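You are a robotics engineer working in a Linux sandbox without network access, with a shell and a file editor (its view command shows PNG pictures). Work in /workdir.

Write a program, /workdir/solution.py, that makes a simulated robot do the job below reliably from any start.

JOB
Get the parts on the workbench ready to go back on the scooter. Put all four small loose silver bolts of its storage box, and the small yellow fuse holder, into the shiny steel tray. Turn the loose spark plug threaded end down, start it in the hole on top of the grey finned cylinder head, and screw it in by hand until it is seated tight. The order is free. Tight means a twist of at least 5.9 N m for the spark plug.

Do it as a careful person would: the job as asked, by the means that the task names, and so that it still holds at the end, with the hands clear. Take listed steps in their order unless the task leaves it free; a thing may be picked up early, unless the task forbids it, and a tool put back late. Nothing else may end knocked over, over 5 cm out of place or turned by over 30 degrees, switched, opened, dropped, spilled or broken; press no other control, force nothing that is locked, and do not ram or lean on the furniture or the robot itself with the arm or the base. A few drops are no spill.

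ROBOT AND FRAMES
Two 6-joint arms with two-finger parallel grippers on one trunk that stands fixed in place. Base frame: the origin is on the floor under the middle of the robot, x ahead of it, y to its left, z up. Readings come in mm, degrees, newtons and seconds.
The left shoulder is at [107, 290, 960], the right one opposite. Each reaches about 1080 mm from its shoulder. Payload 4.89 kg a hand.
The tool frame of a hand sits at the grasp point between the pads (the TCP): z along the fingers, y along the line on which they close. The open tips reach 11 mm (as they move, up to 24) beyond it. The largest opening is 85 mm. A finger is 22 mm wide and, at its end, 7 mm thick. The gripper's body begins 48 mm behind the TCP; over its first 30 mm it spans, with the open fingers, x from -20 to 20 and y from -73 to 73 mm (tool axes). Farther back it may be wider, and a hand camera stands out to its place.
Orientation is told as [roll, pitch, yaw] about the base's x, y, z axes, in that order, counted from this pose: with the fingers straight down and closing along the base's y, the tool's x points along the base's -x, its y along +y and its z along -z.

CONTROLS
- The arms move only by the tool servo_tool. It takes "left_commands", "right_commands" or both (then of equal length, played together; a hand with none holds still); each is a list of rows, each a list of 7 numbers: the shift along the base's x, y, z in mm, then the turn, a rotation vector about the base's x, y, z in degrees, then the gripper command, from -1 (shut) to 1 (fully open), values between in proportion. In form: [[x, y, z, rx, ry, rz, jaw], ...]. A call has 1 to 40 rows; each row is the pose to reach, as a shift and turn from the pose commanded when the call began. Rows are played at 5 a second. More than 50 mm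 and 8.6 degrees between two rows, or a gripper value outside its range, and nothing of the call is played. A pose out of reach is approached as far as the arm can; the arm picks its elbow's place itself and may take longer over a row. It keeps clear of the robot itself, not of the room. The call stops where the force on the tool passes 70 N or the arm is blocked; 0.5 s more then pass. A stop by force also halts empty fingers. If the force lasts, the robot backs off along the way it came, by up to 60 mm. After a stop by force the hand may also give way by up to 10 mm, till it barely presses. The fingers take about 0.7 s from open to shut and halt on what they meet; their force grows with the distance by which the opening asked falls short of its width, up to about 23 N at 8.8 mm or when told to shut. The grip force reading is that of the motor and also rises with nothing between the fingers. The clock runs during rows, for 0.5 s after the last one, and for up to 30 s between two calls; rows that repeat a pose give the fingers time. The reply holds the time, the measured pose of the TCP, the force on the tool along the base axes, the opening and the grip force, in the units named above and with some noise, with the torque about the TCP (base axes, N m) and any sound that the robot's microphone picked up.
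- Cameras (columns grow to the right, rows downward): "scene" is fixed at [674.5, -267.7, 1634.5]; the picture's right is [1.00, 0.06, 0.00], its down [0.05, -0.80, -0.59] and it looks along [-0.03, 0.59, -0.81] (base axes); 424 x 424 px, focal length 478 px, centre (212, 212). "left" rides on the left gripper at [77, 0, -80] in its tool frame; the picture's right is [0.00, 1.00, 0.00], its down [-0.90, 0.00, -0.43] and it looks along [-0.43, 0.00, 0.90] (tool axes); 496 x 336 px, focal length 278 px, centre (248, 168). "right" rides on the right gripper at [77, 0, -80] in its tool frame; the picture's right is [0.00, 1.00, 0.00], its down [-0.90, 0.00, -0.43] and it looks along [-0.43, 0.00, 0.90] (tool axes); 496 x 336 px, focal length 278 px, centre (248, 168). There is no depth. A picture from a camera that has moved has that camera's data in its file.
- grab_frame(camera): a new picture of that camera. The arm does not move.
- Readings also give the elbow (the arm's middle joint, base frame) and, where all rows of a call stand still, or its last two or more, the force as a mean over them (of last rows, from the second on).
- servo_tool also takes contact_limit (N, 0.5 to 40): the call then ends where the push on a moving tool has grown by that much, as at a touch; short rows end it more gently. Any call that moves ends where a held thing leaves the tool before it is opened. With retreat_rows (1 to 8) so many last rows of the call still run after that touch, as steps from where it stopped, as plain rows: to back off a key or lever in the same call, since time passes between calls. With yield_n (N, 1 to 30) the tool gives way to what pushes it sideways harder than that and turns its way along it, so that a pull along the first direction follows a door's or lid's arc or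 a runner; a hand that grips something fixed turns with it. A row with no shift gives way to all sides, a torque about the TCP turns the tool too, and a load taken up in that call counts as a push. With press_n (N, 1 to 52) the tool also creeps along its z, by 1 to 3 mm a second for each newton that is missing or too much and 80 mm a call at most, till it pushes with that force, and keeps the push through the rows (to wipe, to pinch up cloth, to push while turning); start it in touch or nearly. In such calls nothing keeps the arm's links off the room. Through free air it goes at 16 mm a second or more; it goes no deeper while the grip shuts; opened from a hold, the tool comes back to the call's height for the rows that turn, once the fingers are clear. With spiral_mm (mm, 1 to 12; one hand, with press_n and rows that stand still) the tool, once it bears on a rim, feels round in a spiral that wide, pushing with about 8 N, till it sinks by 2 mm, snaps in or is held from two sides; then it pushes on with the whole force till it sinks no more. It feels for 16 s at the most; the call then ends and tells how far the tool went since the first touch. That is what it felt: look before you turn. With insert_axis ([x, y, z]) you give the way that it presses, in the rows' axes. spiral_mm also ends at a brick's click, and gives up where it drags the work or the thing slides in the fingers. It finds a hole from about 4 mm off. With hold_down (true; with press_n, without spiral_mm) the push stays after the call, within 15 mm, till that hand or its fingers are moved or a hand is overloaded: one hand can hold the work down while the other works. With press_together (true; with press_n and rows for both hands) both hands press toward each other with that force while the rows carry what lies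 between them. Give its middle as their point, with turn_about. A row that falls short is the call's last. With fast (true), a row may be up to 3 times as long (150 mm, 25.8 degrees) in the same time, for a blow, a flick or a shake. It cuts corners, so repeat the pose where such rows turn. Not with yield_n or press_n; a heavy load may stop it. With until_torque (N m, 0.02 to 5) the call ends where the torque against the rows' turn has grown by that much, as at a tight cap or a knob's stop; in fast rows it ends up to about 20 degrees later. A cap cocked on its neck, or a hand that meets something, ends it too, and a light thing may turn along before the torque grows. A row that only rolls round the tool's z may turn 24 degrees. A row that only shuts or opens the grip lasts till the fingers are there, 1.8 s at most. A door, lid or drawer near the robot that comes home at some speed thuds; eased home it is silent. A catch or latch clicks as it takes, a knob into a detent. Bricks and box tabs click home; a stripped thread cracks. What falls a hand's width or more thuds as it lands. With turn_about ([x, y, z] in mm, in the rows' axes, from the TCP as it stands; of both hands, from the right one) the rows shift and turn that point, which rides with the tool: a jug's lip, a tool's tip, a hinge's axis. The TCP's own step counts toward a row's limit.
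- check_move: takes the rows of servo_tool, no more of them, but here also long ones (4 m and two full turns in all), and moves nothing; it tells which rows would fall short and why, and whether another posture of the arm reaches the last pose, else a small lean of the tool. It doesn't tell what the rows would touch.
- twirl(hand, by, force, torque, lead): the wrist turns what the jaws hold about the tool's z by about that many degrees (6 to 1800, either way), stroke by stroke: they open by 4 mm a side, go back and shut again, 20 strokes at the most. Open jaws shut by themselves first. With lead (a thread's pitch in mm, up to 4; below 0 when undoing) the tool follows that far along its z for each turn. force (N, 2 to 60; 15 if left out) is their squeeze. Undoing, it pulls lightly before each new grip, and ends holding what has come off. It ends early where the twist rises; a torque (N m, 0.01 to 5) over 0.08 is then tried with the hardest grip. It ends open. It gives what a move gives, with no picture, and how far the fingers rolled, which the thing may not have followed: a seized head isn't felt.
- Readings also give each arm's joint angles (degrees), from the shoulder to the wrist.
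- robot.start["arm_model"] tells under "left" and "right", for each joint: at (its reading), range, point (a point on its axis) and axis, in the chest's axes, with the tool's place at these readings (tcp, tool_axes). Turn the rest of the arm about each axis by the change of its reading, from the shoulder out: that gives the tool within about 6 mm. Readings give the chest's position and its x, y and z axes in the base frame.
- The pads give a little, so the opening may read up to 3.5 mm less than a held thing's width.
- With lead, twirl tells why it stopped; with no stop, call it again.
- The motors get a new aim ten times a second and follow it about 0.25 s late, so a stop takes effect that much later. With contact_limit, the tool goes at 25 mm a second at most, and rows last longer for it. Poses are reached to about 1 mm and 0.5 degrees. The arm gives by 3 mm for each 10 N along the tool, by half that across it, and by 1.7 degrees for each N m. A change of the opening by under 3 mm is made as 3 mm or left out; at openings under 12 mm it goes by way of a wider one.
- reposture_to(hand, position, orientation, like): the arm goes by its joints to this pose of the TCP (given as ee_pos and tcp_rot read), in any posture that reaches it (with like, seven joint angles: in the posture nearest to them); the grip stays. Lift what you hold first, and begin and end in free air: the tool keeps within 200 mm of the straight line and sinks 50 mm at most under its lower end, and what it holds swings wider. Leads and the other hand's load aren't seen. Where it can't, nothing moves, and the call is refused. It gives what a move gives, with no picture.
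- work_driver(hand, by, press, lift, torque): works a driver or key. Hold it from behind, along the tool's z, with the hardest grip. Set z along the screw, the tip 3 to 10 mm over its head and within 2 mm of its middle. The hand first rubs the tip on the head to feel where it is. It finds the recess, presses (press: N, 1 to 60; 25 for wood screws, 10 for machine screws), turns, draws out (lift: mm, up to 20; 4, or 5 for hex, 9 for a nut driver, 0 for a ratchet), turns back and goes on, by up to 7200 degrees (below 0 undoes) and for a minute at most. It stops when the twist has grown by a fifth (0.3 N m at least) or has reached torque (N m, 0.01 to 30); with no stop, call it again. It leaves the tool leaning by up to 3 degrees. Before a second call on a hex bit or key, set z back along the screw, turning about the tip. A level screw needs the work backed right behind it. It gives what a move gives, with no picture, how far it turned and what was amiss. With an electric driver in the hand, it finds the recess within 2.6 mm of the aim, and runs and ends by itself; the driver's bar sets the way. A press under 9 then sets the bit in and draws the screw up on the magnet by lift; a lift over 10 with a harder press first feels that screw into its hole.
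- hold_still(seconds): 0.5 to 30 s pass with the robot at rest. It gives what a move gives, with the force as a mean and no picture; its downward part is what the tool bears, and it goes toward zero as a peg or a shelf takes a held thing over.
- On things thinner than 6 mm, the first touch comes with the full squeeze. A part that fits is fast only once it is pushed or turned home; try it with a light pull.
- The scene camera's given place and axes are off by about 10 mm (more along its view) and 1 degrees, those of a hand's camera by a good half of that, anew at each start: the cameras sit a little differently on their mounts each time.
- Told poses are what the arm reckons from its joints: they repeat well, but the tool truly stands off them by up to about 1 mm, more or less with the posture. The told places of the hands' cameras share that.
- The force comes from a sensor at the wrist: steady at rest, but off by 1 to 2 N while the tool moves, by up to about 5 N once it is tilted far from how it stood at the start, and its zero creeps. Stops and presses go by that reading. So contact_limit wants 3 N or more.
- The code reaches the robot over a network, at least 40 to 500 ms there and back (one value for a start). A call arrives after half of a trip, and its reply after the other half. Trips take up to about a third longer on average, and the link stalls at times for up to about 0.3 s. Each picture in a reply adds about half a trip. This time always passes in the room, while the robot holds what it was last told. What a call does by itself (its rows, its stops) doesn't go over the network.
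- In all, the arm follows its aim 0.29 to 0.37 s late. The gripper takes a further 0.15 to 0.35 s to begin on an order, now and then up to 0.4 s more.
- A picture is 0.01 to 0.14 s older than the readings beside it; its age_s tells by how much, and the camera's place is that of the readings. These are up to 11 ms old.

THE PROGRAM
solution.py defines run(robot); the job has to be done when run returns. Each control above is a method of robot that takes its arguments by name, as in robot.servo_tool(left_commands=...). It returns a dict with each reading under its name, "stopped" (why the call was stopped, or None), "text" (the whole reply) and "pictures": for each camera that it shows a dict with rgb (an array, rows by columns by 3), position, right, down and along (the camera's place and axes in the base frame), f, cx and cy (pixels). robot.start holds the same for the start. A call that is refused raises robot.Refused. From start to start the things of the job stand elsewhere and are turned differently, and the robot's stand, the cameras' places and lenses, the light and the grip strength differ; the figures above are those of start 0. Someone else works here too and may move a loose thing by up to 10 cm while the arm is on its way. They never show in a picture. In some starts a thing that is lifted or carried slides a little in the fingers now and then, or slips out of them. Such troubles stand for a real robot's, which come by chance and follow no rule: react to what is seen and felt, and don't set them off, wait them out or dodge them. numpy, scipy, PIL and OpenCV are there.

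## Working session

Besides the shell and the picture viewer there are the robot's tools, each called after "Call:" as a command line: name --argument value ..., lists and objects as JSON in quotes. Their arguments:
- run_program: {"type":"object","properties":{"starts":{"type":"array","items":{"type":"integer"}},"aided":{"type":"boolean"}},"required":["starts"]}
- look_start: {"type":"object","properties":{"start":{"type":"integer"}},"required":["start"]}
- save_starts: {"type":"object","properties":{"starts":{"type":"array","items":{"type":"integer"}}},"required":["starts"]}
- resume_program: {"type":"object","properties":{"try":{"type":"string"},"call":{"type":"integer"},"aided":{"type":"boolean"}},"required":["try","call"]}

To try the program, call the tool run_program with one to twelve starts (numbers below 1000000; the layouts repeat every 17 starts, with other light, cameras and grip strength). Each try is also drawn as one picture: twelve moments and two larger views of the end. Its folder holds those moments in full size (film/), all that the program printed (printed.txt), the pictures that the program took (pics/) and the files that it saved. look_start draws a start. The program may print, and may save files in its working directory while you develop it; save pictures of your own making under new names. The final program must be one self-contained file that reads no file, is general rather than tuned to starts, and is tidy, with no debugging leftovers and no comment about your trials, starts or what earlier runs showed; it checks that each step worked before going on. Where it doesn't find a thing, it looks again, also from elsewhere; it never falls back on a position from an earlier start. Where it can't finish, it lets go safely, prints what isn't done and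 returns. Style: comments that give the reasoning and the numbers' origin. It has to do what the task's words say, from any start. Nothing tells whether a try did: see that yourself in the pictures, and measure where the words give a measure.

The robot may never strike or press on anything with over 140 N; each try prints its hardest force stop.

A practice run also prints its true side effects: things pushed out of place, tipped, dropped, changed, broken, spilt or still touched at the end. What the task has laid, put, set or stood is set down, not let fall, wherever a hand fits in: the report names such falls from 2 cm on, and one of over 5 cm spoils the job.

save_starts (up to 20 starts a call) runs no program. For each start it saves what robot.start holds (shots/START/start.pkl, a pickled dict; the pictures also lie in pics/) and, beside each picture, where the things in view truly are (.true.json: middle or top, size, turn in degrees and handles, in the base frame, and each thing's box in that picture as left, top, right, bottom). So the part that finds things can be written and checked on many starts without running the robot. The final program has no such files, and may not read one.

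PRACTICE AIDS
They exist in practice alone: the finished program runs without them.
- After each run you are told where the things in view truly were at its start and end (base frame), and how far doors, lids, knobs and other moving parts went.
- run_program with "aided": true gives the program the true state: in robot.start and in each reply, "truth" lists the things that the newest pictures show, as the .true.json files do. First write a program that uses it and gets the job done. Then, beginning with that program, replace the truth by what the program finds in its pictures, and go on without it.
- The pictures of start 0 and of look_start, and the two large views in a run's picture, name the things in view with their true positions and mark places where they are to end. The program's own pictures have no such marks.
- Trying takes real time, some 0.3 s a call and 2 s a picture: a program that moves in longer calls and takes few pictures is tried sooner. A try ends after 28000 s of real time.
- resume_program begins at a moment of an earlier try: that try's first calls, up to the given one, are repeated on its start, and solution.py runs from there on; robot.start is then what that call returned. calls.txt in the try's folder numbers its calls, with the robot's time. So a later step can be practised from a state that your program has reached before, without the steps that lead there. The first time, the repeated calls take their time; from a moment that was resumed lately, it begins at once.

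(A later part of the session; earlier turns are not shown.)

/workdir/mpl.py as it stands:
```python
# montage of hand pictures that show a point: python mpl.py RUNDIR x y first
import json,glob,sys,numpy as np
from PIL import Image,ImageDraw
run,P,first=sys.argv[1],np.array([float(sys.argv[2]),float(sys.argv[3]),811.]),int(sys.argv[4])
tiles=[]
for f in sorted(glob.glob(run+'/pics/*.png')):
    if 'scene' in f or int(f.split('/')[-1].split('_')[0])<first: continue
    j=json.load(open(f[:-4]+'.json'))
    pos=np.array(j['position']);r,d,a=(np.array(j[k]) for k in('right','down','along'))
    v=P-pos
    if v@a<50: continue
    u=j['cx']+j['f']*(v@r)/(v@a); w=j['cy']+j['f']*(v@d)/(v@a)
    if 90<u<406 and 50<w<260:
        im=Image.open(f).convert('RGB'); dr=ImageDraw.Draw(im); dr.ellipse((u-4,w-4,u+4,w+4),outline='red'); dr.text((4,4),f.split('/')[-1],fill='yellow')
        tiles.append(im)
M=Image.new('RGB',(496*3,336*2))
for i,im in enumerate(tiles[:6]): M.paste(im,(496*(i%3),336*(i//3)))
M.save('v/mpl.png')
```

Call:
run_program --starts '[408,409,410,411,412,413,414,415,416,417,418,419]'

```text
start 408: the program ran to its end; ended at 839 s after 480 calls; force stops 0; side effects: none; picture: runs/054_start408/film.png
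truly, at the start (base frame, mm): box bolt middle [818.0, 31.0, 807.0], turned -48.0 degrees; parts tray middle [827.0, 163.0, 812.0], turned -45.0 degrees; box bolt middle [740.0, 66.0, 807.0], turned -51.0 degrees; box bolt middle [650.0, 39.0, 811.0], turned 18.0 degrees; box bolt middle [598.0, 143.0, 811.0], turned 109.0 degrees; fuse holder middle [812.0, 321.0, 806.0], turned -2.0 degrees; cylinder head middle [905.0, 368.0, 849.0], turned -45.0 degrees; drive case cover middle [658.0, 473.0, 813.0], turned -45.0 degrees; spark plug middle [697.0, 245.0, 808.0], turned -45.0 degrees
truly, at the end (base frame, mm): box bolt middle [867.0, 145.0, 811.0], turned 46.0 degrees; parts tray middle [827.0, 163.0, 812.0], turned -45.0 degrees; box bolt middle [844.0, 119.0, 811.0], turned 136.0 degrees; box bolt middle [807.0, 204.0, 815.0], turned 96.0 degrees; box bolt middle [837.0, 173.0, 815.0], turned 178.0 degrees; fuse holder middle [800.0, 163.0, 810.0], turned -46.0 degrees; cylinder head middle [905.0, 368.0, 849.0], turned -45.0 degrees
truly, parts that move: left bench drawer slides from 0 (shut) to 340 (open) mm: 0 at the start, 0 to 0 on the way, 0 at the end; right bench drawer slides from 0 (shut) to 340 (open) mm: 0 at the start, 0 to 0 on the way, 0 at the end
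The plug is tight with 7.2 N m; the last degrees were turned with the plug spanner.
The job is done.

start 409: the program ran to its end; ended at 1170 s after 602 calls; force stops 0; side effects: funnel on the floor; funnel was pushed out of place; picture: runs/054_start409/film.png
truly, at the start (base frame, mm): box bolt middle [450.0, -107.0, 807.0], turned -93.0 degrees; parts tray middle [550.0, -20.0, 812.0], turned -90.0 degrees; box bolt middle [420.0, -27.0, 807.0], turned -96.0 degrees; box bolt middle [331.0, 251.0, 811.0], turned 37.0 degrees; box bolt middle [356.0, 1.0, 811.0], turned -106.0 degrees; fuse holder middle [517.0, 269.0, 806.0], turned 89.0 degrees; cylinder head middle [750.0, 70.0, 849.0], turned -90.0 degrees; drive case cover middle [650.0, 319.0, 813.0], turned -90.0 degrees; scooter battery middle [770.0, -150.0, 850.0], turned -15.0 degrees; 8 mm T-wrench middle [665.0, -202.0, 806.0], turned 0.0 degrees; spark plug middle [516.0, 130.0, 808.0], turned -90.0 degrees; plug spanner middle [840.0, 357.0, 811.0], turned 0.0 degrees
truly, at the end (base frame, mm): box bolt middle [569.0, -62.0, 811.0], turned -180.0 degrees; parts tray middle [550.0, -20.0, 812.0], turned -90.0 degrees; box bolt middle [535.0, -61.0, 811.0], turned -179.0 degrees; box bolt middle [565.0, -22.0, 815.0], turned 72.0 degrees; box bolt middle [568.0, 18.0, 815.0], turned -64.0 degrees; fuse holder middle [533.0, 3.0, 810.0], turned 89.0 degrees; cylinder head middle [750.0, 70.0, 849.0], turned -90.0 degrees
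truly, parts that move: left bench drawer slides from 0 (shut) to 340 (open) mm: 0 at the start, 0 to 0 on the way, 0 at the end; right bench drawer slides from 0 (shut) to 340 (open) mm: 0 at the start, 0 to 0 on the way, 0 at the end
Trouble: it slipped out of the left hand at [ 822.  333. 1114.]
The plug is tight with 7.5 N m; the last degrees were turned with the plug spanner.
With the fuse: the fingers closed to 0 mm at [517. 249. 826.]
The job is done.

start 410: the program ran to its end; ended at 1057 s after 520 calls; force stops 0; side effects: none; picture: runs/054_start410/film.png
truly, at the start (base frame, mm): box bolt middle [450.0, -207.0, 807.0], turned -93.0 degrees; parts tray middle [550.0, -120.0, 812.0], turned -90.0 degrees; box bolt middle [420.0, -127.0, 807.0], turned -96.0 degrees; box bolt middle [532.0, 63.0, 811.0], turned -63.0 degrees; box bolt middle [523.0, 240.0, 811.0], turned -27.0 degrees; fuse holder middle [362.0, 91.0, 806.0], turned -15.0 degrees; cylinder head middle [750.0, -30.0, 849.0], turned -90.0 degrees; drive case cover middle [650.0, 219.0, 813.0], turned -90.0 degrees; spark plug middle [516.0, 30.0, 808.0], turned -90.0 degrees; 8 mm T-wrench middle [665.0, -302.0, 806.0], turned 0.0 degrees; scooter battery middle [770.0, -250.0, 850.0], turned -15.0 degrees; plug spanner middle [840.0, 257.0, 811.0], turned 0.0 degrees
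truly, at the end (base frame, mm): box bolt middle [531.0, -161.0, 811.0], turned -1.0 degrees; parts tray middle [550.0, -120.0, 812.0], turned -90.0 degrees; box bolt middle [567.0, -75.0, 810.0], turned -83.0 degrees; box bolt middle [566.0, -163.0, 815.0], turned -107.0 degrees; box bolt middle [566.0, -122.0, 815.0], turned -5.0 degrees; fuse holder middle [531.0, -101.0, 810.0], turned -90.0 degrees; cylinder head middle [750.0, -30.0, 849.0], turned -90.0 degrees
truly, parts that move: left bench drawer slides from 0 (shut) to 340 (open) mm: 0 at the start, 0 to 0 on the way, 0 at the end
The plug is tight with 7.5 N m; the last degrees were turned with the plug spanner.
With the bolt: the fingers closed to 0 mm at [ 420. -128.  826.]
The job is done.

start 411: the program ran to its end; ended at 813 s after 484 calls; force stops 0; side effects: none; picture: runs/054_start411/film.png
truly, at the start (base frame, mm): box bolt middle [500.0, -257.0, 807.0], turned -93.0 degrees; parts tray middle [600.0, -170.0, 812.0], turned -90.0 degrees; box bolt middle [470.0, -177.0, 807.0], turned -96.0 degrees; box bolt middle [702.0, -153.0, 811.0], turned -160.0 degrees; box bolt middle [532.0, 227.0, 811.0], turned -22.0 degrees; fuse holder middle [454.0, -57.0, 806.0], turned -23.0 degrees; cylinder head middle [800.0, -80.0, 849.0], turned -90.0 degrees; drive case cover middle [700.0, 169.0, 813.0], turned -90.0 degrees; spark plug middle [566.0, -20.0, 808.0], turned -90.0 degrees; 8 mm T-wrench middle [715.0, -352.0, 806.0], turned 0.0 degrees; plug spanner middle [890.0, 207.0, 811.0], turned 0.0 degrees
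truly, at the end (base frame, mm): box bolt middle [614.0, -128.0, 811.0], turned 1.0 degrees; parts tray middle [600.0, -170.0, 812.0], turned -90.0 degrees; box bolt middle [621.0, -212.0, 811.0], turned -92.0 degrees; box bolt middle [580.0, -214.0, 815.0], turned -169.0 degrees; box bolt middle [617.0, -173.0, 815.0], turned -77.0 degrees; fuse holder middle [581.0, -154.0, 810.0], turned -90.0 degrees; cylinder head middle [800.0, -80.0, 849.0], turned -90.0 degrees
truly, parts that move: left bench drawer slides from 0 (shut) to 340 (open) mm: 0 at the start, 0 to 0 on the way, 0 at the end
The plug is tight with 7.7 N m; the last degrees were turned with the plug spanner.
The job is done.

start 412: the program ran to its end; ended at 863 s after 486 calls; force stops 0; side effects: none; picture: runs/054_start412/film.png
truly, at the start (base frame, mm): box bolt middle [450.0, -207.0, 807.0], turned -93.0 degrees; parts tray middle [577.0, -92.0, 812.0], turned -177.0 degrees; box bolt middle [420.0, -127.0, 807.0], turned -96.0 degrees; box bolt middle [512.0, 128.0, 811.0], turned 52.0 degrees; box bolt middle [555.0, 221.0, 811.0], turned 156.0 degrees; fuse holder middle [365.0, -166.0, 806.0], turned -82.0 degrees; cylinder head middle [750.0, -30.0, 849.0], turned -90.0 degrees; 8 mm T-wrench middle [665.0, -302.0, 806.0], turned 0.0 degrees; scooter battery middle [770.0, -250.0, 850.0], turned -15.0 degrees; drive case cover middle [650.0, 219.0, 813.0], turned -90.0 degrees; spark plug middle [516.0, 30.0, 808.0], turned -90.0 degrees; air box lid middle [980.0, -320.0, 871.0], turned -90.0 degrees
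truly, at the end (base frame, mm): box bolt middle [537.0, -111.0, 811.0], turned -87.0 degrees; parts tray middle [577.0, -92.0, 812.0], turned -177.0 degrees; box bolt middle [535.0, -76.0, 811.0], turned -174.0 degrees; box bolt middle [620.0, -111.0, 815.0], turned 95.0 degrees; box bolt middle [578.0, -108.0, 815.0], turned 74.0 degrees; fuse holder middle [596.0, -73.0, 810.0], turned -176.0 degrees; cylinder head middle [750.0, -30.0, 849.0], turned -90.0 degrees
truly, parts that move: left bench drawer slides from 0 (shut) to 340 (open) mm: 0 at the start, 0 to 0 on the way, 0 at the end
The plug is tight with 7.3 N m; the last degrees were turned with the plug spanner.
The job is done.

start 413: the program ran to its end; ended at 812 s after 473 calls; force stops 0; side effects: none; picture: runs/054_start413/film.png
truly, at the start (base frame, mm): box bolt middle [400.0, -57.0, 807.0], turned -93.0 degrees; parts tray middle [411.0, -168.0, 812.0], turned 25.0 degrees; box bolt middle [370.0, 23.0, 807.0], turned -96.0 degrees; box bolt middle [308.0, 92.0, 811.0], turned 159.0 degrees; box bolt middle [409.0, 20.0, 811.0], turned -148.0 degrees; fuse holder middle [370.0, 161.0, 806.0], turned -171.0 degrees; cylinder head middle [700.0, 120.0, 849.0], turned -90.0 degrees; 8 mm T-wrench middle [615.0, -152.0, 806.0], turned 0.0 degrees; drive case cover middle [600.0, 369.0, 813.0], turned -90.0 degrees; scooter battery middle [720.0, -100.0, 850.0], turned -15.0 degrees; spark plug middle [466.0, 180.0, 808.0], turned -90.0 degrees; plug spanner middle [790.0, 407.0, 811.0], turned 0.0 degrees; funnel middle [940.0, 300.0, 862.0], turned -90.0 degrees; motor oil bottle middle [960.0, 460.0, 911.0], turned -80.0 degrees
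truly, at the end (base frame, mm): box bolt middle [365.0, -167.0, 811.0], turned -154.0 degrees; parts tray middle [411.0, -168.0, 812.0], turned 25.0 degrees; box bolt middle [457.0, -163.0, 811.0], turned -153.0 degrees; box bolt middle [419.0, -186.0, 815.0], turned -154.0 degrees; box bolt middle [380.0, -204.0, 815.0], turned -74.0 degrees; fuse holder middle [421.0, -145.0, 810.0], turned -155.0 degrees; cylinder head middle [700.0, 120.0, 849.0], turned -90.0 degrees; drive case cover middle [600.0, 369.0, 813.0], turned -90.0 degrees
truly, parts that move: left bench drawer slides from 0 (shut) to 340 (open) mm: 0 at the start, 0 to 0 on the way, 0 at the end
The plug is tight with 7.5 N m; the last degrees were turned with the plug spanner.
The job is done.

start 414: the program ran to its end; ended at 1218 s after 702 calls; force stops 0; side effects: funnel was pushed out of place; picture: runs/054_start414/film.png
truly, at the start (base frame, mm): box bolt middle [350.0, -7.0, 807.0], turned -93.0 degrees; parts tray middle [472.0, 115.0, 812.0], turned -9.0 degrees; box bolt middle [320.0, 73.0, 807.0], turned -96.0 degrees; box bolt middle [301.0, 116.0, 811.0], turned 21.0 degrees; box bolt middle [230.0, 236.0, 811.0], turned 61.0 degrees; fuse holder middle [254.0, 153.0, 806.0], turned -66.0 degrees; cylinder head middle [650.0, 170.0, 849.0], turned -90.0 degrees; drive case cover middle [550.0, 419.0, 813.0], turned -90.0 degrees; scooter battery middle [670.0, -50.0, 850.0], turned -15.0 degrees; spark plug middle [416.0, 230.0, 808.0], turned -90.0 degrees; 8 mm T-wrench middle [565.0, -102.0, 806.0], turned 0.0 degrees; plug spanner middle [740.0, 457.0, 811.0], turned 0.0 degrees
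truly, at the end (base frame, mm): box bolt middle [430.0, 141.0, 811.0], turned -10.0 degrees; parts tray middle [472.0, 115.0, 812.0], turned -9.0 degrees; box bolt middle [508.0, 93.0, 811.0], turned -10.0 degrees; box bolt middle [511.0, 129.0, 815.0], turned 66.0 degrees; box bolt middle [473.0, 134.0, 810.0], turned 22.0 degrees; fuse holder middle [449.0, 101.0, 810.0], turned -9.0 degrees; cylinder head middle [650.0, 170.0, 849.0], turned -90.0 degrees; drive case cover middle [550.0, 419.0, 813.0], turned -90.0 degrees
truly, parts that move: left bench drawer slides from 0 (shut) to 340 (open) mm: 0 at the start, 0 to 0 on the way, 0 at the end
Trouble: it slipped out of the left hand at [735. 450. 903.]
The plug is tight with 7.5 N m; the last degrees were turned with the plug spanner.
With the bolt: the fingers closed to 0 mm at [234. 231. 828.]
The job is done.

start 415: the program ran to its end; ended at 825 s after 480 calls; force stops 0; side effects: none; picture: runs/054_start415/film.png
truly, at the start (base frame, mm): box bolt middle [400.0, -157.0, 807.0], turned -93.0 degrees; parts tray middle [500.0, -70.0, 812.0], turned -90.0 degrees; box bolt middle [370.0, -77.0, 807.0], turned -96.0 degrees; box bolt middle [454.0, -184.0, 811.0], turned -119.0 degrees; box bolt middle [478.0, 31.0, 811.0], turned 112.0 degrees; fuse holder middle [330.0, 172.0, 806.0], turned 99.0 degrees; cylinder head middle [700.0, 20.0, 849.0], turned -90.0 degrees; drive case cover middle [600.0, 269.0, 813.0], turned -90.0 degrees; 8 mm T-wrench middle [615.0, -252.0, 806.0], turned 0.0 degrees; scooter battery middle [720.0, -200.0, 850.0], turned -15.0 degrees; plug spanner middle [790.0, 307.0, 811.0], turned 0.0 degrees; spark plug middle [466.0, 80.0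, 808.0], turned -90.0 degrees; funnel middle [940.0, 200.0, 862.0], turned -90.0 degrees; measuring jug middle [940.0, 0.0, 872.0], turned -90.0 degrees; motor oil bottle middle [960.0, 360.0, 911.0], turned -80.0 degrees
truly, at the end (base frame, mm): box bolt middle [517.0, -73.0, 811.0], turned 89.0 degrees; parts tray middle [500.0, -70.0, 812.0], turned -90.0 degrees; box bolt middle [517.0, -30.0, 811.0], turned 88.0 degrees; box bolt middle [518.0, -115.0, 815.0], turned -90.0 degrees; box bolt middle [482.0, -115.0, 815.0], turned 111.0 degrees; fuse holder middle [482.0, -47.0, 810.0], turned 90.0 degrees; cylinder head middle [700.0, 20.0, 849.0], turned -90.0 degrees
truly, parts that move: left bench drawer slides from 0 (shut) to 340 (open) mm: 0 at the start, 0 to 0 on the way, 0 at the end
The plug is tight with 7.2 N m; the last degrees were turned with the plug spanner.
The job is done.

start 416: the program ran to its end; ended at 839 s after 485 calls; force stops 0; side effects: none; picture: runs/054_start416/film.png
truly, at the start (base frame, mm): box bolt middle [400.0, -257.0, 807.0], turned -93.0 degrees; parts tray middle [500.0, -170.0, 812.0], turned -90.0 degrees; box bolt middle [370.0, -177.0, 807.0], turned -96.0 degrees; box bolt middle [505.0, 53.0, 811.0], turned 142.0 degrees; box bolt middle [318.0, 133.0, 811.0], turned 100.0 degrees; fuse holder middle [286.0, -21.0, 806.0], turned -90.0 degrees; cylinder head middle [700.0, -80.0, 849.0], turned -90.0 degrees; drive case cover middle [600.0, 169.0, 813.0], turned -90.0 degrees; spark plug middle [466.0, -20.0, 808.0], turned -90.0 degrees; plug spanner middle [790.0, 207.0, 811.0], turned 0.0 degrees; 8 mm T-wrench middle [615.0, -352.0, 806.0], turned 0.0 degrees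; scooter battery middle [720.0, -300.0, 850.0], turned -15.0 degrees
truly, at the end (base frame, mm): box bolt middle [519.0, -213.0, 811.0], turned -88.0 degrees; parts tray middle [500.0, -170.0, 812.0], turned -90.0 degrees; box bolt middle [481.0, -212.0, 811.0], turned -90.0 degrees; box bolt middle [516.0, -130.0, 815.0], turned 106.0 degrees; box bolt middle [517.0, -172.0, 815.0], turned 32.0 degrees; fuse holder middle [484.0, -151.0, 810.0], turned -90.0 degrees; cylinder head middle [700.0, -80.0, 849.0], turned -90.0 degrees; 8 mm T-wrench middle [615.0, -352.0, 806.0], turned 0.0 degrees
truly, parts that move: left bench drawer slides from 0 (shut) to 340 (open) mm: 0 at the start, 0 to 0 on the way, 0 at the end
The plug is tight with 7.3 N m; the last degrees were turned with the plug spanner.
The job is done.

start 417: the program ran to its end; ended at 866 s after 508 calls; force stops 0; side effects: none; picture: runs/054_start417/film.png
truly, at the start (base frame, mm): box bolt middle [350.0, -7.0, 807.0], turned -93.0 degrees; parts tray middle [450.0, 80.0, 812.0], turned -90.0 degrees; box bolt middle [320.0, 73.0, 807.0], turned -96.0 degrees; box bolt middle [313.0, 286.0, 811.0], turned -168.0 degrees; box bolt middle [307.0, 248.0, 811.0], turned 31.0 degrees; fuse holder middle [339.0, 390.0, 806.0], turned -80.0 degrees; cylinder head middle [650.0, 170.0, 849.0], turned -90.0 degrees; scooter battery middle [670.0, -50.0, 850.0], turned -15.0 degrees; 8 mm T-wrench middle [565.0, -102.0, 806.0], turned 0.0 degrees; drive case cover middle [550.0, 419.0, 813.0], turned -90.0 degrees; spark plug middle [416.0, 230.0, 808.0], turned -90.0 degrees; plug spanner middle [740.0, 457.0, 811.0], turned 0.0 degrees
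truly, at the end (base frame, mm): box bolt middle [471.0, 40.0, 811.0], turned -178.0 degrees; parts tray middle [450.0, 80.0, 812.0], turned -90.0 degrees; box bolt middle [435.0, 39.0, 811.0], turned -180.0 degrees; box bolt middle [465.0, 81.0, 815.0], turned -139.0 degrees; box bolt middle [466.0, 124.0, 815.0], turned 99.0 degrees; fuse holder middle [433.0, 99.0, 810.0], turned -89.0 degrees; cylinder head middle [650.0, 170.0, 849.0], turned -90.0 degrees; drive case cover middle [550.0, 419.0, 813.0], turned -90.0 degrees
truly, parts that move: left bench drawer slides from 0 (shut) to 340 (open) mm: 0 at the start, 0 to 0 on the way, 0 at the end
The plug is tight with 7.3 N m; the last degrees were turned with the plug spanner.
The job is done.

start 418: the program ran to its end; ended at 953 s after 518 calls; force stops 0; side effects: none; picture: runs/054_start418/film.png
truly, at the start (base frame, mm): box bolt middle [500.0, -257.0, 807.0], turned -93.0 degrees; parts tray middle [600.0, -115.0, 812.0], turned 167.0 degrees; box bolt middle [470.0, -177.0, 807.0], turned -96.0 degrees; box bolt middle [486.0, 14.0, 811.0], turned 101.0 degrees; box bolt middle [485.0, 210.0, 811.0], turned 83.0 degrees; fuse holder middle [559.0, 51.0, 806.0], turned -59.0 degrees; cylinder head middle [800.0, -80.0, 849.0], turned -90.0 degrees; drive case cover middle [700.0, 169.0, 813.0], turned -90.0 degrees; spark plug middle [566.0, -20.0, 808.0], turned -90.0 degrees; 8 mm T-wrench middle [715.0, -352.0, 806.0], turned 0.0 degrees
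truly, at the end (base frame, mm): box bolt middle [563.0, -86.0, 811.0], turned 170.0 degrees; parts tray middle [600.0, -115.0, 812.0], turned 167.0 degrees; box bolt middle [635.0, -142.0, 811.0], turned 166.0 degrees; box bolt middle [643.0, -108.0, 815.0], turned 128.0 degrees; box bolt middle [602.0, -93.0, 815.0], turned 2.0 degrees; fuse holder middle [574.0, -127.0, 810.0], turned -13.0 degrees; cylinder head middle [800.0, -80.0, 849.0], turned -90.0 degrees
truly, parts that move: left bench drawer slides from 0 (shut) to 340 (open) mm: 0 at the start, 0 to 0 on the way, 0 at the end
The plug is tight with 7.3 N m; the last degrees were turned with the plug spanner.
The job is done.

start 419: the program ran to its end; ended at 893 s after 506 calls; force stops 0; side effects: none; picture: runs/054_start419/film.png
truly, at the start (base frame, mm): box bolt middle [350.0, -307.0, 807.0], turned -93.0 degrees; parts tray middle [450.0, -220.0, 812.0], turned -90.0 degrees; box bolt middle [320.0, -227.0, 807.0], turned -96.0 degrees; box bolt middle [303.0, 35.0, 811.0], turned -102.0 degrees; box bolt middle [373.0, -144.0, 811.0], turned -133.0 degrees; fuse holder middle [365.0, 16.0, 806.0], turned -2.0 degrees; cylinder head middle [650.0, -130.0, 849.0], turned -90.0 degrees; drive case cover middle [550.0, 119.0, 813.0], turned -90.0 degrees; spark plug middle [416.0, -70.0, 808.0], turned -90.0 degrees; plug spanner middle [740.0, 157.0, 811.0], turned 0.0 degrees; 8 mm T-wrench middle [565.0, -402.0, 806.0], turned 0.0 degrees; scooter battery middle [670.0, -350.0, 850.0], turned -15.0 degrees; funnel middle [890.0, 50.0, 862.0], turned -90.0 degrees; motor oil bottle middle [910.0, 210.0, 911.0], turned -80.0 degrees; measuring jug middle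 [890.0, -150.0, 872.0], turned -90.0 degrees
truly, at the end (base frame, mm): box bolt middle [467.0, -178.0, 811.0], turned 0.0 degrees; parts tray middle [450.0, -220.0, 812.0], turned -90.0 degrees; box bolt middle [467.0, -267.0, 811.0], turned 2.0 degrees; box bolt middle [468.0, -222.0, 810.0], turned 103.0 degrees; box bolt middle [433.0, -266.0, 815.0], turned -39.0 degrees; fuse holder middle [431.0, -201.0, 810.0], turned -90.0 degrees; cylinder head middle [650.0, -130.0, 849.0], turned -90.0 degrees; 8 mm T-wrench middle [565.0, -402.0, 806.0], turned 0.0 degrees
truly, parts that move: left bench drawer slides from 0 (shut) to 340 (open) mm: 0 at the start, 0 to 0 on the way, 0 at the end
The plug is tight with 7.2 N m; the last degrees were turned with the plug spanner.
With the bolt: the fingers closed to 0 mm at [304.  38. 826.]
The job is done.
```

```bash
cd /workdir; cp -r src src_054; cp solution.py solution_054.py
for r in 046_start52 048_start78 049_start94 050_start98; do echo == $r; grep -B4 "PRINT Trouble: it slipped" runs/$r/log.txt | cut -c1-170; done
python - <<'E'
import glob,json,os
for r in ('054_start409','054_start414','051_start205','052_start307','054_start408'):
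    L=[l.split() for l in open(f'/workdir/runs/{r}/calls.txt') if l[0].isdigit()]
    s=''.join({'servo_tool':'s','hold_still':'h','grab_frame':'G','check_move':'c'}[l[3]] for l in L)
    print(r,s[240:420])
E
python mpl.py runs/054_start414 780 420 290; cp v/mpl.png v/mpl414.png;  python mpl.py runs/054_start409 860 300 290
```

```text
== 046_start52
 512.9 #283 pick  Opt(0.0 left 24 [833.  331.4 831.6] yaw -87 lean [14.1 28.3]) (9,15)  -> None [0s]
 515.6 #286    stopped: stopped in row 8 (left hand): the held thing left the tool; the comman
 515.6 #286 stand_up  Hold([91.5  0.8 40.4] [83.4  0.  60.5]) ([ 730.    60.8 1068.7],) !! Lost it slipped out of the left hand at [833. 350. 870.]
 515.6 #286 fit_socket  Hold([91.5  0.8 40.4] [83.4  0.  60.5]) [749.8  69.6 898. ] 100.7 !! Lost it slipped out of the left hand at [833. 350. 870.]
 515.6 #286 PRINT Trouble: it slipped out of the left hand at [833. 350. 870.]
== 048_start78
 548.0 #289 examine  spanner F(1.22 [891.  206.5 811.2] 89) -> F(1.17 [890.  207.5 811.2] 90) [3s]
 564.2 #299 pick  Opt(0.0 left 24 [883.7 181.5 831.8] yaw -88 lean [14.5 28.1]) (9,15)  -> None [0s]
 572.3 #303 stand_up  Hold([91.8 -0.  39.7] [83.8 -0.  59.9]) ([ 778.1  -85.  1068.9],) !! Lost it slipped out of the left hand at [ 894.  199. 1076.]
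 572.3 #303 fit_socket  Hold([91.8 -0.  39.7] [83.8 -0.  59.9]) [799.4 -80.2 898.2] 87.7 !! Lost it slipped out of the left hand at [ 894.  199. 1076.]
 572.3 #303 PRINT Trouble: it slipped out of the left hand at [ 894.  199. 1076.]
== 049_start94
 178.5 #105 pick  Opt(0.1 left 36 [425.  229.6 825.9] yaw 1 lean [0. 0.]) (9,21)  -> None [0s]
 180.5 #107    stopped: stopped in row 1 (left hand): the held thing left the tool; the comman
 180.5 #107 set_down  [419.3 -98.  825.9]  !! Lost it slipped out of the left hand at [425. 224. 866.]
 180.5 #107 lay_plug_out  F(1.17 [417.  229.5 808.8] 1) [649.5 169.7 897.8] !! Lost it slipped out of the left hand at [425. 224. 866.]
 180.5 #107 PRINT Trouble: it slipped out of the left hand at [425. 224. 866.]
--
 742.8 #405 pick  Opt(0.0 left 24 [732.7 430.5 831.4] yaw -88 lean [14.5 28.1]) (9,15)  -> None [0s]
 746.9 #408    stopped: stopped in row 12 (left hand): the held thing left the tool; the comma
 746.9 #408 stand_up  Hold([91.6  0.4 40.1] [83.  0. 60.]) ([ 630.8  160.1 1067.9],) !! Lost it slipped out of the left hand at [733. 450. 891.]
 746.9 #408 fit_socket  Hold([91.6  0.4 40.1] [83.  0. 60.]) [650.1 170.1 897.8] 103.2 !! Lost it slipped out of the left hand at [733. 450. 891.]
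 746.9 #408 PRINT Trouble: it slipped out of the left hand at [733. 450. 891.]
== 050_start98
 599.4 #316 lever  [ 850.1 -130.3  897.5] -4.4 -> (7.4,-19.8) [2s]
 622.1 #325 pull_spanner   Hold([91.7 -0.2 39.8] [86.6 -0.  55.1]) [ 850.1 -130.3  897.5] -19.8 -> None [0s]
 635.9 #330    stopped: stopped in row 29 (left hand): the held thing left the tool; the comma
 635.9 #330 lay_spanner  Hold([91.7 -0.2 39.8] [86.6 -0.  55.1]) F(1.21 [939.5 156.5 810.5] 90) !! Lost it slipped out of the left hand at [920. 132. 855.]
 635.9 #330 PRINT Trouble: it slipped out of the left hand at [920. 132. 855.]
054_start409 ssssssssssssssssssssccssssshGcssssssssssccsssssshsssssscssssssshsssssssssssssssssssscssssshGshGshGshGshGshGshGshGshGshGshGsshGshGshGshGshGshGshGshGshGshGshGsccssshGcssssssssssssshs
054_start414 ssssssssssssssssssssssssssssssssssssssssssssssccsssssshGcssssssssssssccssssshGshGshGshGshGshGshGshGshGshGshGsshGshGshGshGshGshGshGshGshGshGshGsssccsshGcssssssssccsssssssshsssssscss
051_start205 ssssssssssssssssssccssssshGcsssssssssssccssssssshsssssscssssshssssssssssssssssssscsssssssshGshGshGshGshGshGshGshGshGshGshGsssshGshGshGshGshGshGshGshGshGshGshGsccshGcsssssssssssssss
052_start307 sssssssssssssssssssccssssshGcssssssssssssccsssssshGshGshGshGshGshGshGshGshGshGshGsshGshGshGshGshGshGshGshGshGshGshGsshGshGshGshGshGshGshGshGshGshGshGsshGshGshGshGshGshGshGshGshGshG
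054_start408 sssssssssssssssssssssccssssshGcsssssssssssccsssssshsssssscssssshssssssssssssssssssscsssssshssscsssshGcshGcssssssscssssshssscssssshGchGcshGcssssssscssssshssscssshGcshGcssssscssssshs
```

View /workdir/v/mpl414.png

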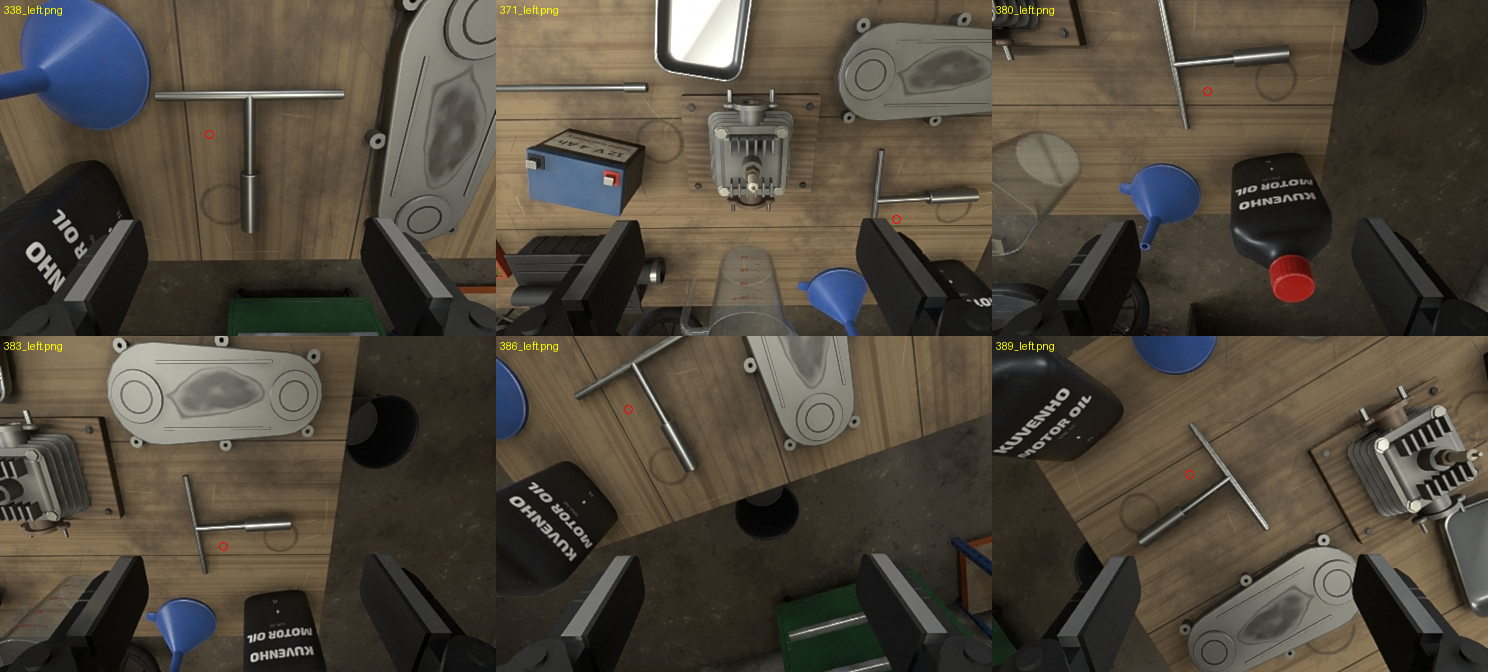

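View /workdir/v/mpl.png

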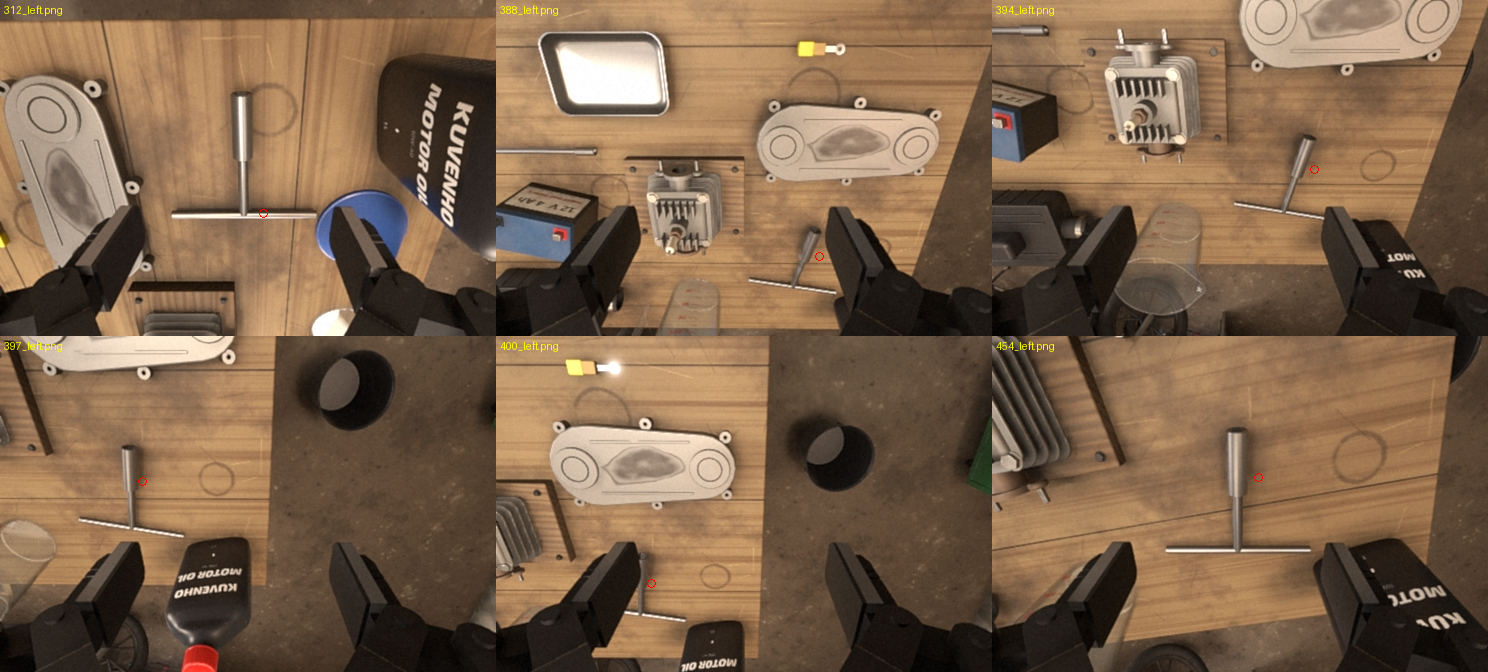

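```bash
cd /workdir; cat mkrooms.py; ls rooms | tr '\n' ' '; echo; ls -t t_*.py | head -5; for f in $(grep -l rearing t_*.py); do echo "## $f"; cat $f; done; cat rp.py
```

```text
from rp import *
from i_job import *
import sys,os
class Fake:
    class Refused(Exception): pass
    def __init__(s,start): s.start=start
    def check_move(s,**k): return {'text':'ok'}
def load(run):
    start,room,bench,fixed=pickle.load(open(f'/workdir/rooms/{run}.pkl','rb'))
    work=Workplace(Fake(start)); work.room,work.bench,work.fixed=room,bench,fixed; work.use=lambda arm:setattr(work,'arm',arm); return work
if __name__=='__main__':
    os.makedirs('rooms',exist_ok=True)
    for run in sys.argv[1:]:
        start=records(run)[0][2]; start={k:v for k,v in start.items() if k!='pictures'}
        work=Workplace(Fake(start)); restore(work,run); work.room.ways=None
        pickle.dump((start,work.room,work.bench,work.fixed),open(f'rooms/{run}.pkl','wb')); print(run,flush=True)
034_start13.pkl 034_start6.pkl 035_start1.pkl 035_start2.pkl 035_start3.pkl 035_start4.pkl 035_start5.pkl 035_start7.pkl 036_start10.pkl 036_start11.pkl 036_start12.pkl 036_start14.pkl 036_start15.pkl 036_start16.pkl 036_start8.pkl 036_start9.pkl 
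t_p.py
t_e.py
t_m.py
t_q.py
t_r.py
## t_r.py
from mkrooms import *
import time
np.set_printoptions(precision=0,suppress=True,linewidth=220)
def show(tag,work,hold,p,R,yaw):
    t=time.time(); P=rearing(work,hold,(p,R),yaw)
    print(tag,work.arm.side,'want %.0f'%yaw,'%.1fs'%(time.time()-t),'got %.0f'%wrap(yaw_of(hold,P[-1][1])),len(P),' '.join('%.0f'%(q[2]-p[2]) for q,S in P[1:16]),'..%.0f'%(P[-1][0][2]-p[2]),flush=True)
def put(work,arm,p,R,w,load):
    arm.q=arm.chain.route(arm.q,(arm.p,arm.R),(p,R))[1]; arm.p,arm.R,arm.width=p,R,w; arm.load=(load-p)@R; work.origin=p,R
for f in sorted(glob.glob('rooms/*.pkl')):
    run=f[6:-4]; work=load(run); hole=work.known('head').point
    plug=work.known('plug'); work.room.take(plug); o=work.choose(slanted_grips(work,plug,hole),least=2)
    if o:
        axes=turn(plug.yaw*UP); put(work,o.arm,*o.poses[0],10.4,at(plug.point,work.bench)+PLUG_OUTLINE@axes.T)
        show(run+' plug %.0f'%plug.yaw,work,as_held(work,axes,at(plug.point,work.bench+8)+33*axes[:,0]),*o.poses[0],bearing(hole-o.arm.chain.base)+20)
    work=load(run); sp=work.known('spanner'); work.fix('seated plug',hole); work.room.take(sp)
    o=work.choose(shaft_grips(work,sp,sp,work.arms)); arm=o.arm; p,R=o.poses[0]; p=p+2*R[:,2]
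    axes,mid=lying(work,sp); put(work,arm,p,R,11.6,mid+SPANNER_OUTLINE@axes.T)
    hold=as_held(work,axes,mid+MOUTH*axes[:,0]); out=bearing(hole-arm.chain.base)
    points = arm.p + 3 * UP + np.vstack([hand_points(11.6), arm.load]) @ arm.R.T
    shift = max([np.zeros(3)] + [18 * heading(angle) for angle in range(0, 360, 30)], key=lambda shift: min(work.room.clearance(points + shift), 5))
    p=p+shift+3*UP*shift.any(); print(shift,work.room.clearance(points + shift))
    for yaw in out-20,out+40: show(run+' spanner %.0f'%sp.yaw,work,hold,p,R,yaw)
"""offline access to a recorded run"""
import glob,pickle,re
from dm import *
def records(run):
    f=open(glob.glob(f'/workdir/runs/{run}/rec.pkl')[0],'rb'); out=[]
    while True:
        try: out.append(pickle.load(f))
        except EOFError: return out
class Replay:
    class Refused(Exception): pass
    def __init__(s,run): s.rec=records(run); s.start=s.rec[0][2]; s.k=0
    def __getattr__(s,name):
        def g(**k):
            s.k+=1; n,_,rep=s.rec[s.k]; assert n==name,(s.k,n,name); return rep
        return g
def run_views(run):
    """all views of a run (with .call, .rgb), cameras calibrated from the first 18"""
    from b_views import View,Camera,calibrate,rough_level
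    import os
    rec=records(run); C={'left':Camera(),'right':Camera()}; V=[]; w={}
    for k,(n,a,rep) in enumerate(rec):
        for s in C:
            if s+'_grip_width' in rep: w[s]=rep[s+'_grip_width']
        if n=='grab_frame' and a['camera'] in C:
            s=a['camera']; v=View(rep['pictures'][s],C[s],w[s]); v.call=k; v.side=s; v.rgb=rep['pictures'][s]['rgb'].astype(np.float32); v.truth=rep.get('truth'); V.append(v)
    N=20 if int(run[:3])<32 else 22
    for c in C.values(): c.learn_wood([v for v in V[:N] if v.camera is c])
    p=glob.glob(f'/workdir/runs/{run}/')[0]+'cal.pkl'
    if not os.path.exists(p):
        b,m=calibrate(V[:N],rough_level(V[:N],range(760,850,10))); pickle.dump((b,m,{s:C[s].mount for s in C}),open(p,'wb'))
    b,m,M=pickle.load(open(p,'rb'))
    for s in C: C[s].mount[:]=M[s]
    T={}
    for n,a,rep in rec[:72]:
        for t in rep.get('truth') or []:
            L=T.setdefault(t['name'],[])
            if all(np.linalg.norm(np.subtract(t['centre'],o['centre']))>5 for o in L): L.append(t)
    return V,b,m,T
def colour(chart):
    l,w,g=np.moveaxis(chart.tones+[0,0.65,0.03],-1,0)
    rgb=np.dstack([l+w/2-g/3,l+2*g/3,l-w/2-g/3]); return (np.exp(rgb)*130*chart.seen[...,None])[::-1]
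def restore(work,run):
    """gives a Workplace the room of a recorded run's first survey"""
    V,b,m,T=run_views(run)
    work.bench,work.marks=b,m
    work.cameras={a:next(v.camera for v in V if v.side==a.side) for a in work.arms}
    work.sweep=lambda:V[:20 if int(run[:3])<32 else 22]; work.park=lambda a:None
    work.survey(); del work.sweep,work.park; work.surveys=1
def sweeps(run):
    """the survey sweeps of a run: (views, truth by name), with bench and marks"""
    V,b,m,_=run_views(run)
    import re
    ends=[int(x) for x in re.findall(r'#(\d+) survey',open(glob.glob(f'/workdir/runs/{run}/log.txt')[0]).read())]
    out=[]
    for e in ends:
        S=[v for v in V if e-(64 if int(run[:3])<32 else 70)<v.call<=e and abs(v.told[0][2]-1200)<6]
        T={}
        for v in S:
            for t in v.truth or []:
                L=T.setdefault(t['name'],[])
                if all(np.linalg.norm(np.subtract(t['centre'],o['centre']))>5 for o in L): L.append(t)
        out.append((S,T))
    return out,b,m
```

```bash
cd /workdir; ls -d runs/049_* runs/050_* | tr '\n' ' '; mkdir -p rooms_old; mv rooms/* rooms_old/; (python mkrooms.py $(ls -d runs/049_* | xargs -n1 basename) > s0.out 2>&1 &) ; timeout 570 python mkrooms.py $(ls -d runs/050_* | xargs -n1 basename) > s1.out 2>&1; tail -3 s0.out s1.out; ls rooms | wc -l
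```

```text
runs/049_start83 runs/049_start84 runs/049_start85 runs/049_start86 runs/049_start87 runs/049_start88 runs/049_start89 runs/049_start90 runs/049_start91 runs/049_start92 runs/049_start93 runs/049_start94 runs/050_start100 runs/050_start101 runs/050_start102 runs/050_start103 runs/050_start104 runs/050_start105 runs/050_start106 runs/050_start95 runs/050_start96 runs/050_start97 runs/050_start98 runs/050_start99 12tail: option used in invalid context -- 3
```

```bash
cd /workdir; tail -n 4 s0.out; tail -n 4 s1.out; ls rooms | tr '\n' ' '; pgrep -af mkrooms
```

```text
049_start85
049_start86
049_start87
049_start88
050_start102
050_start103
050_start104
050_start105
```

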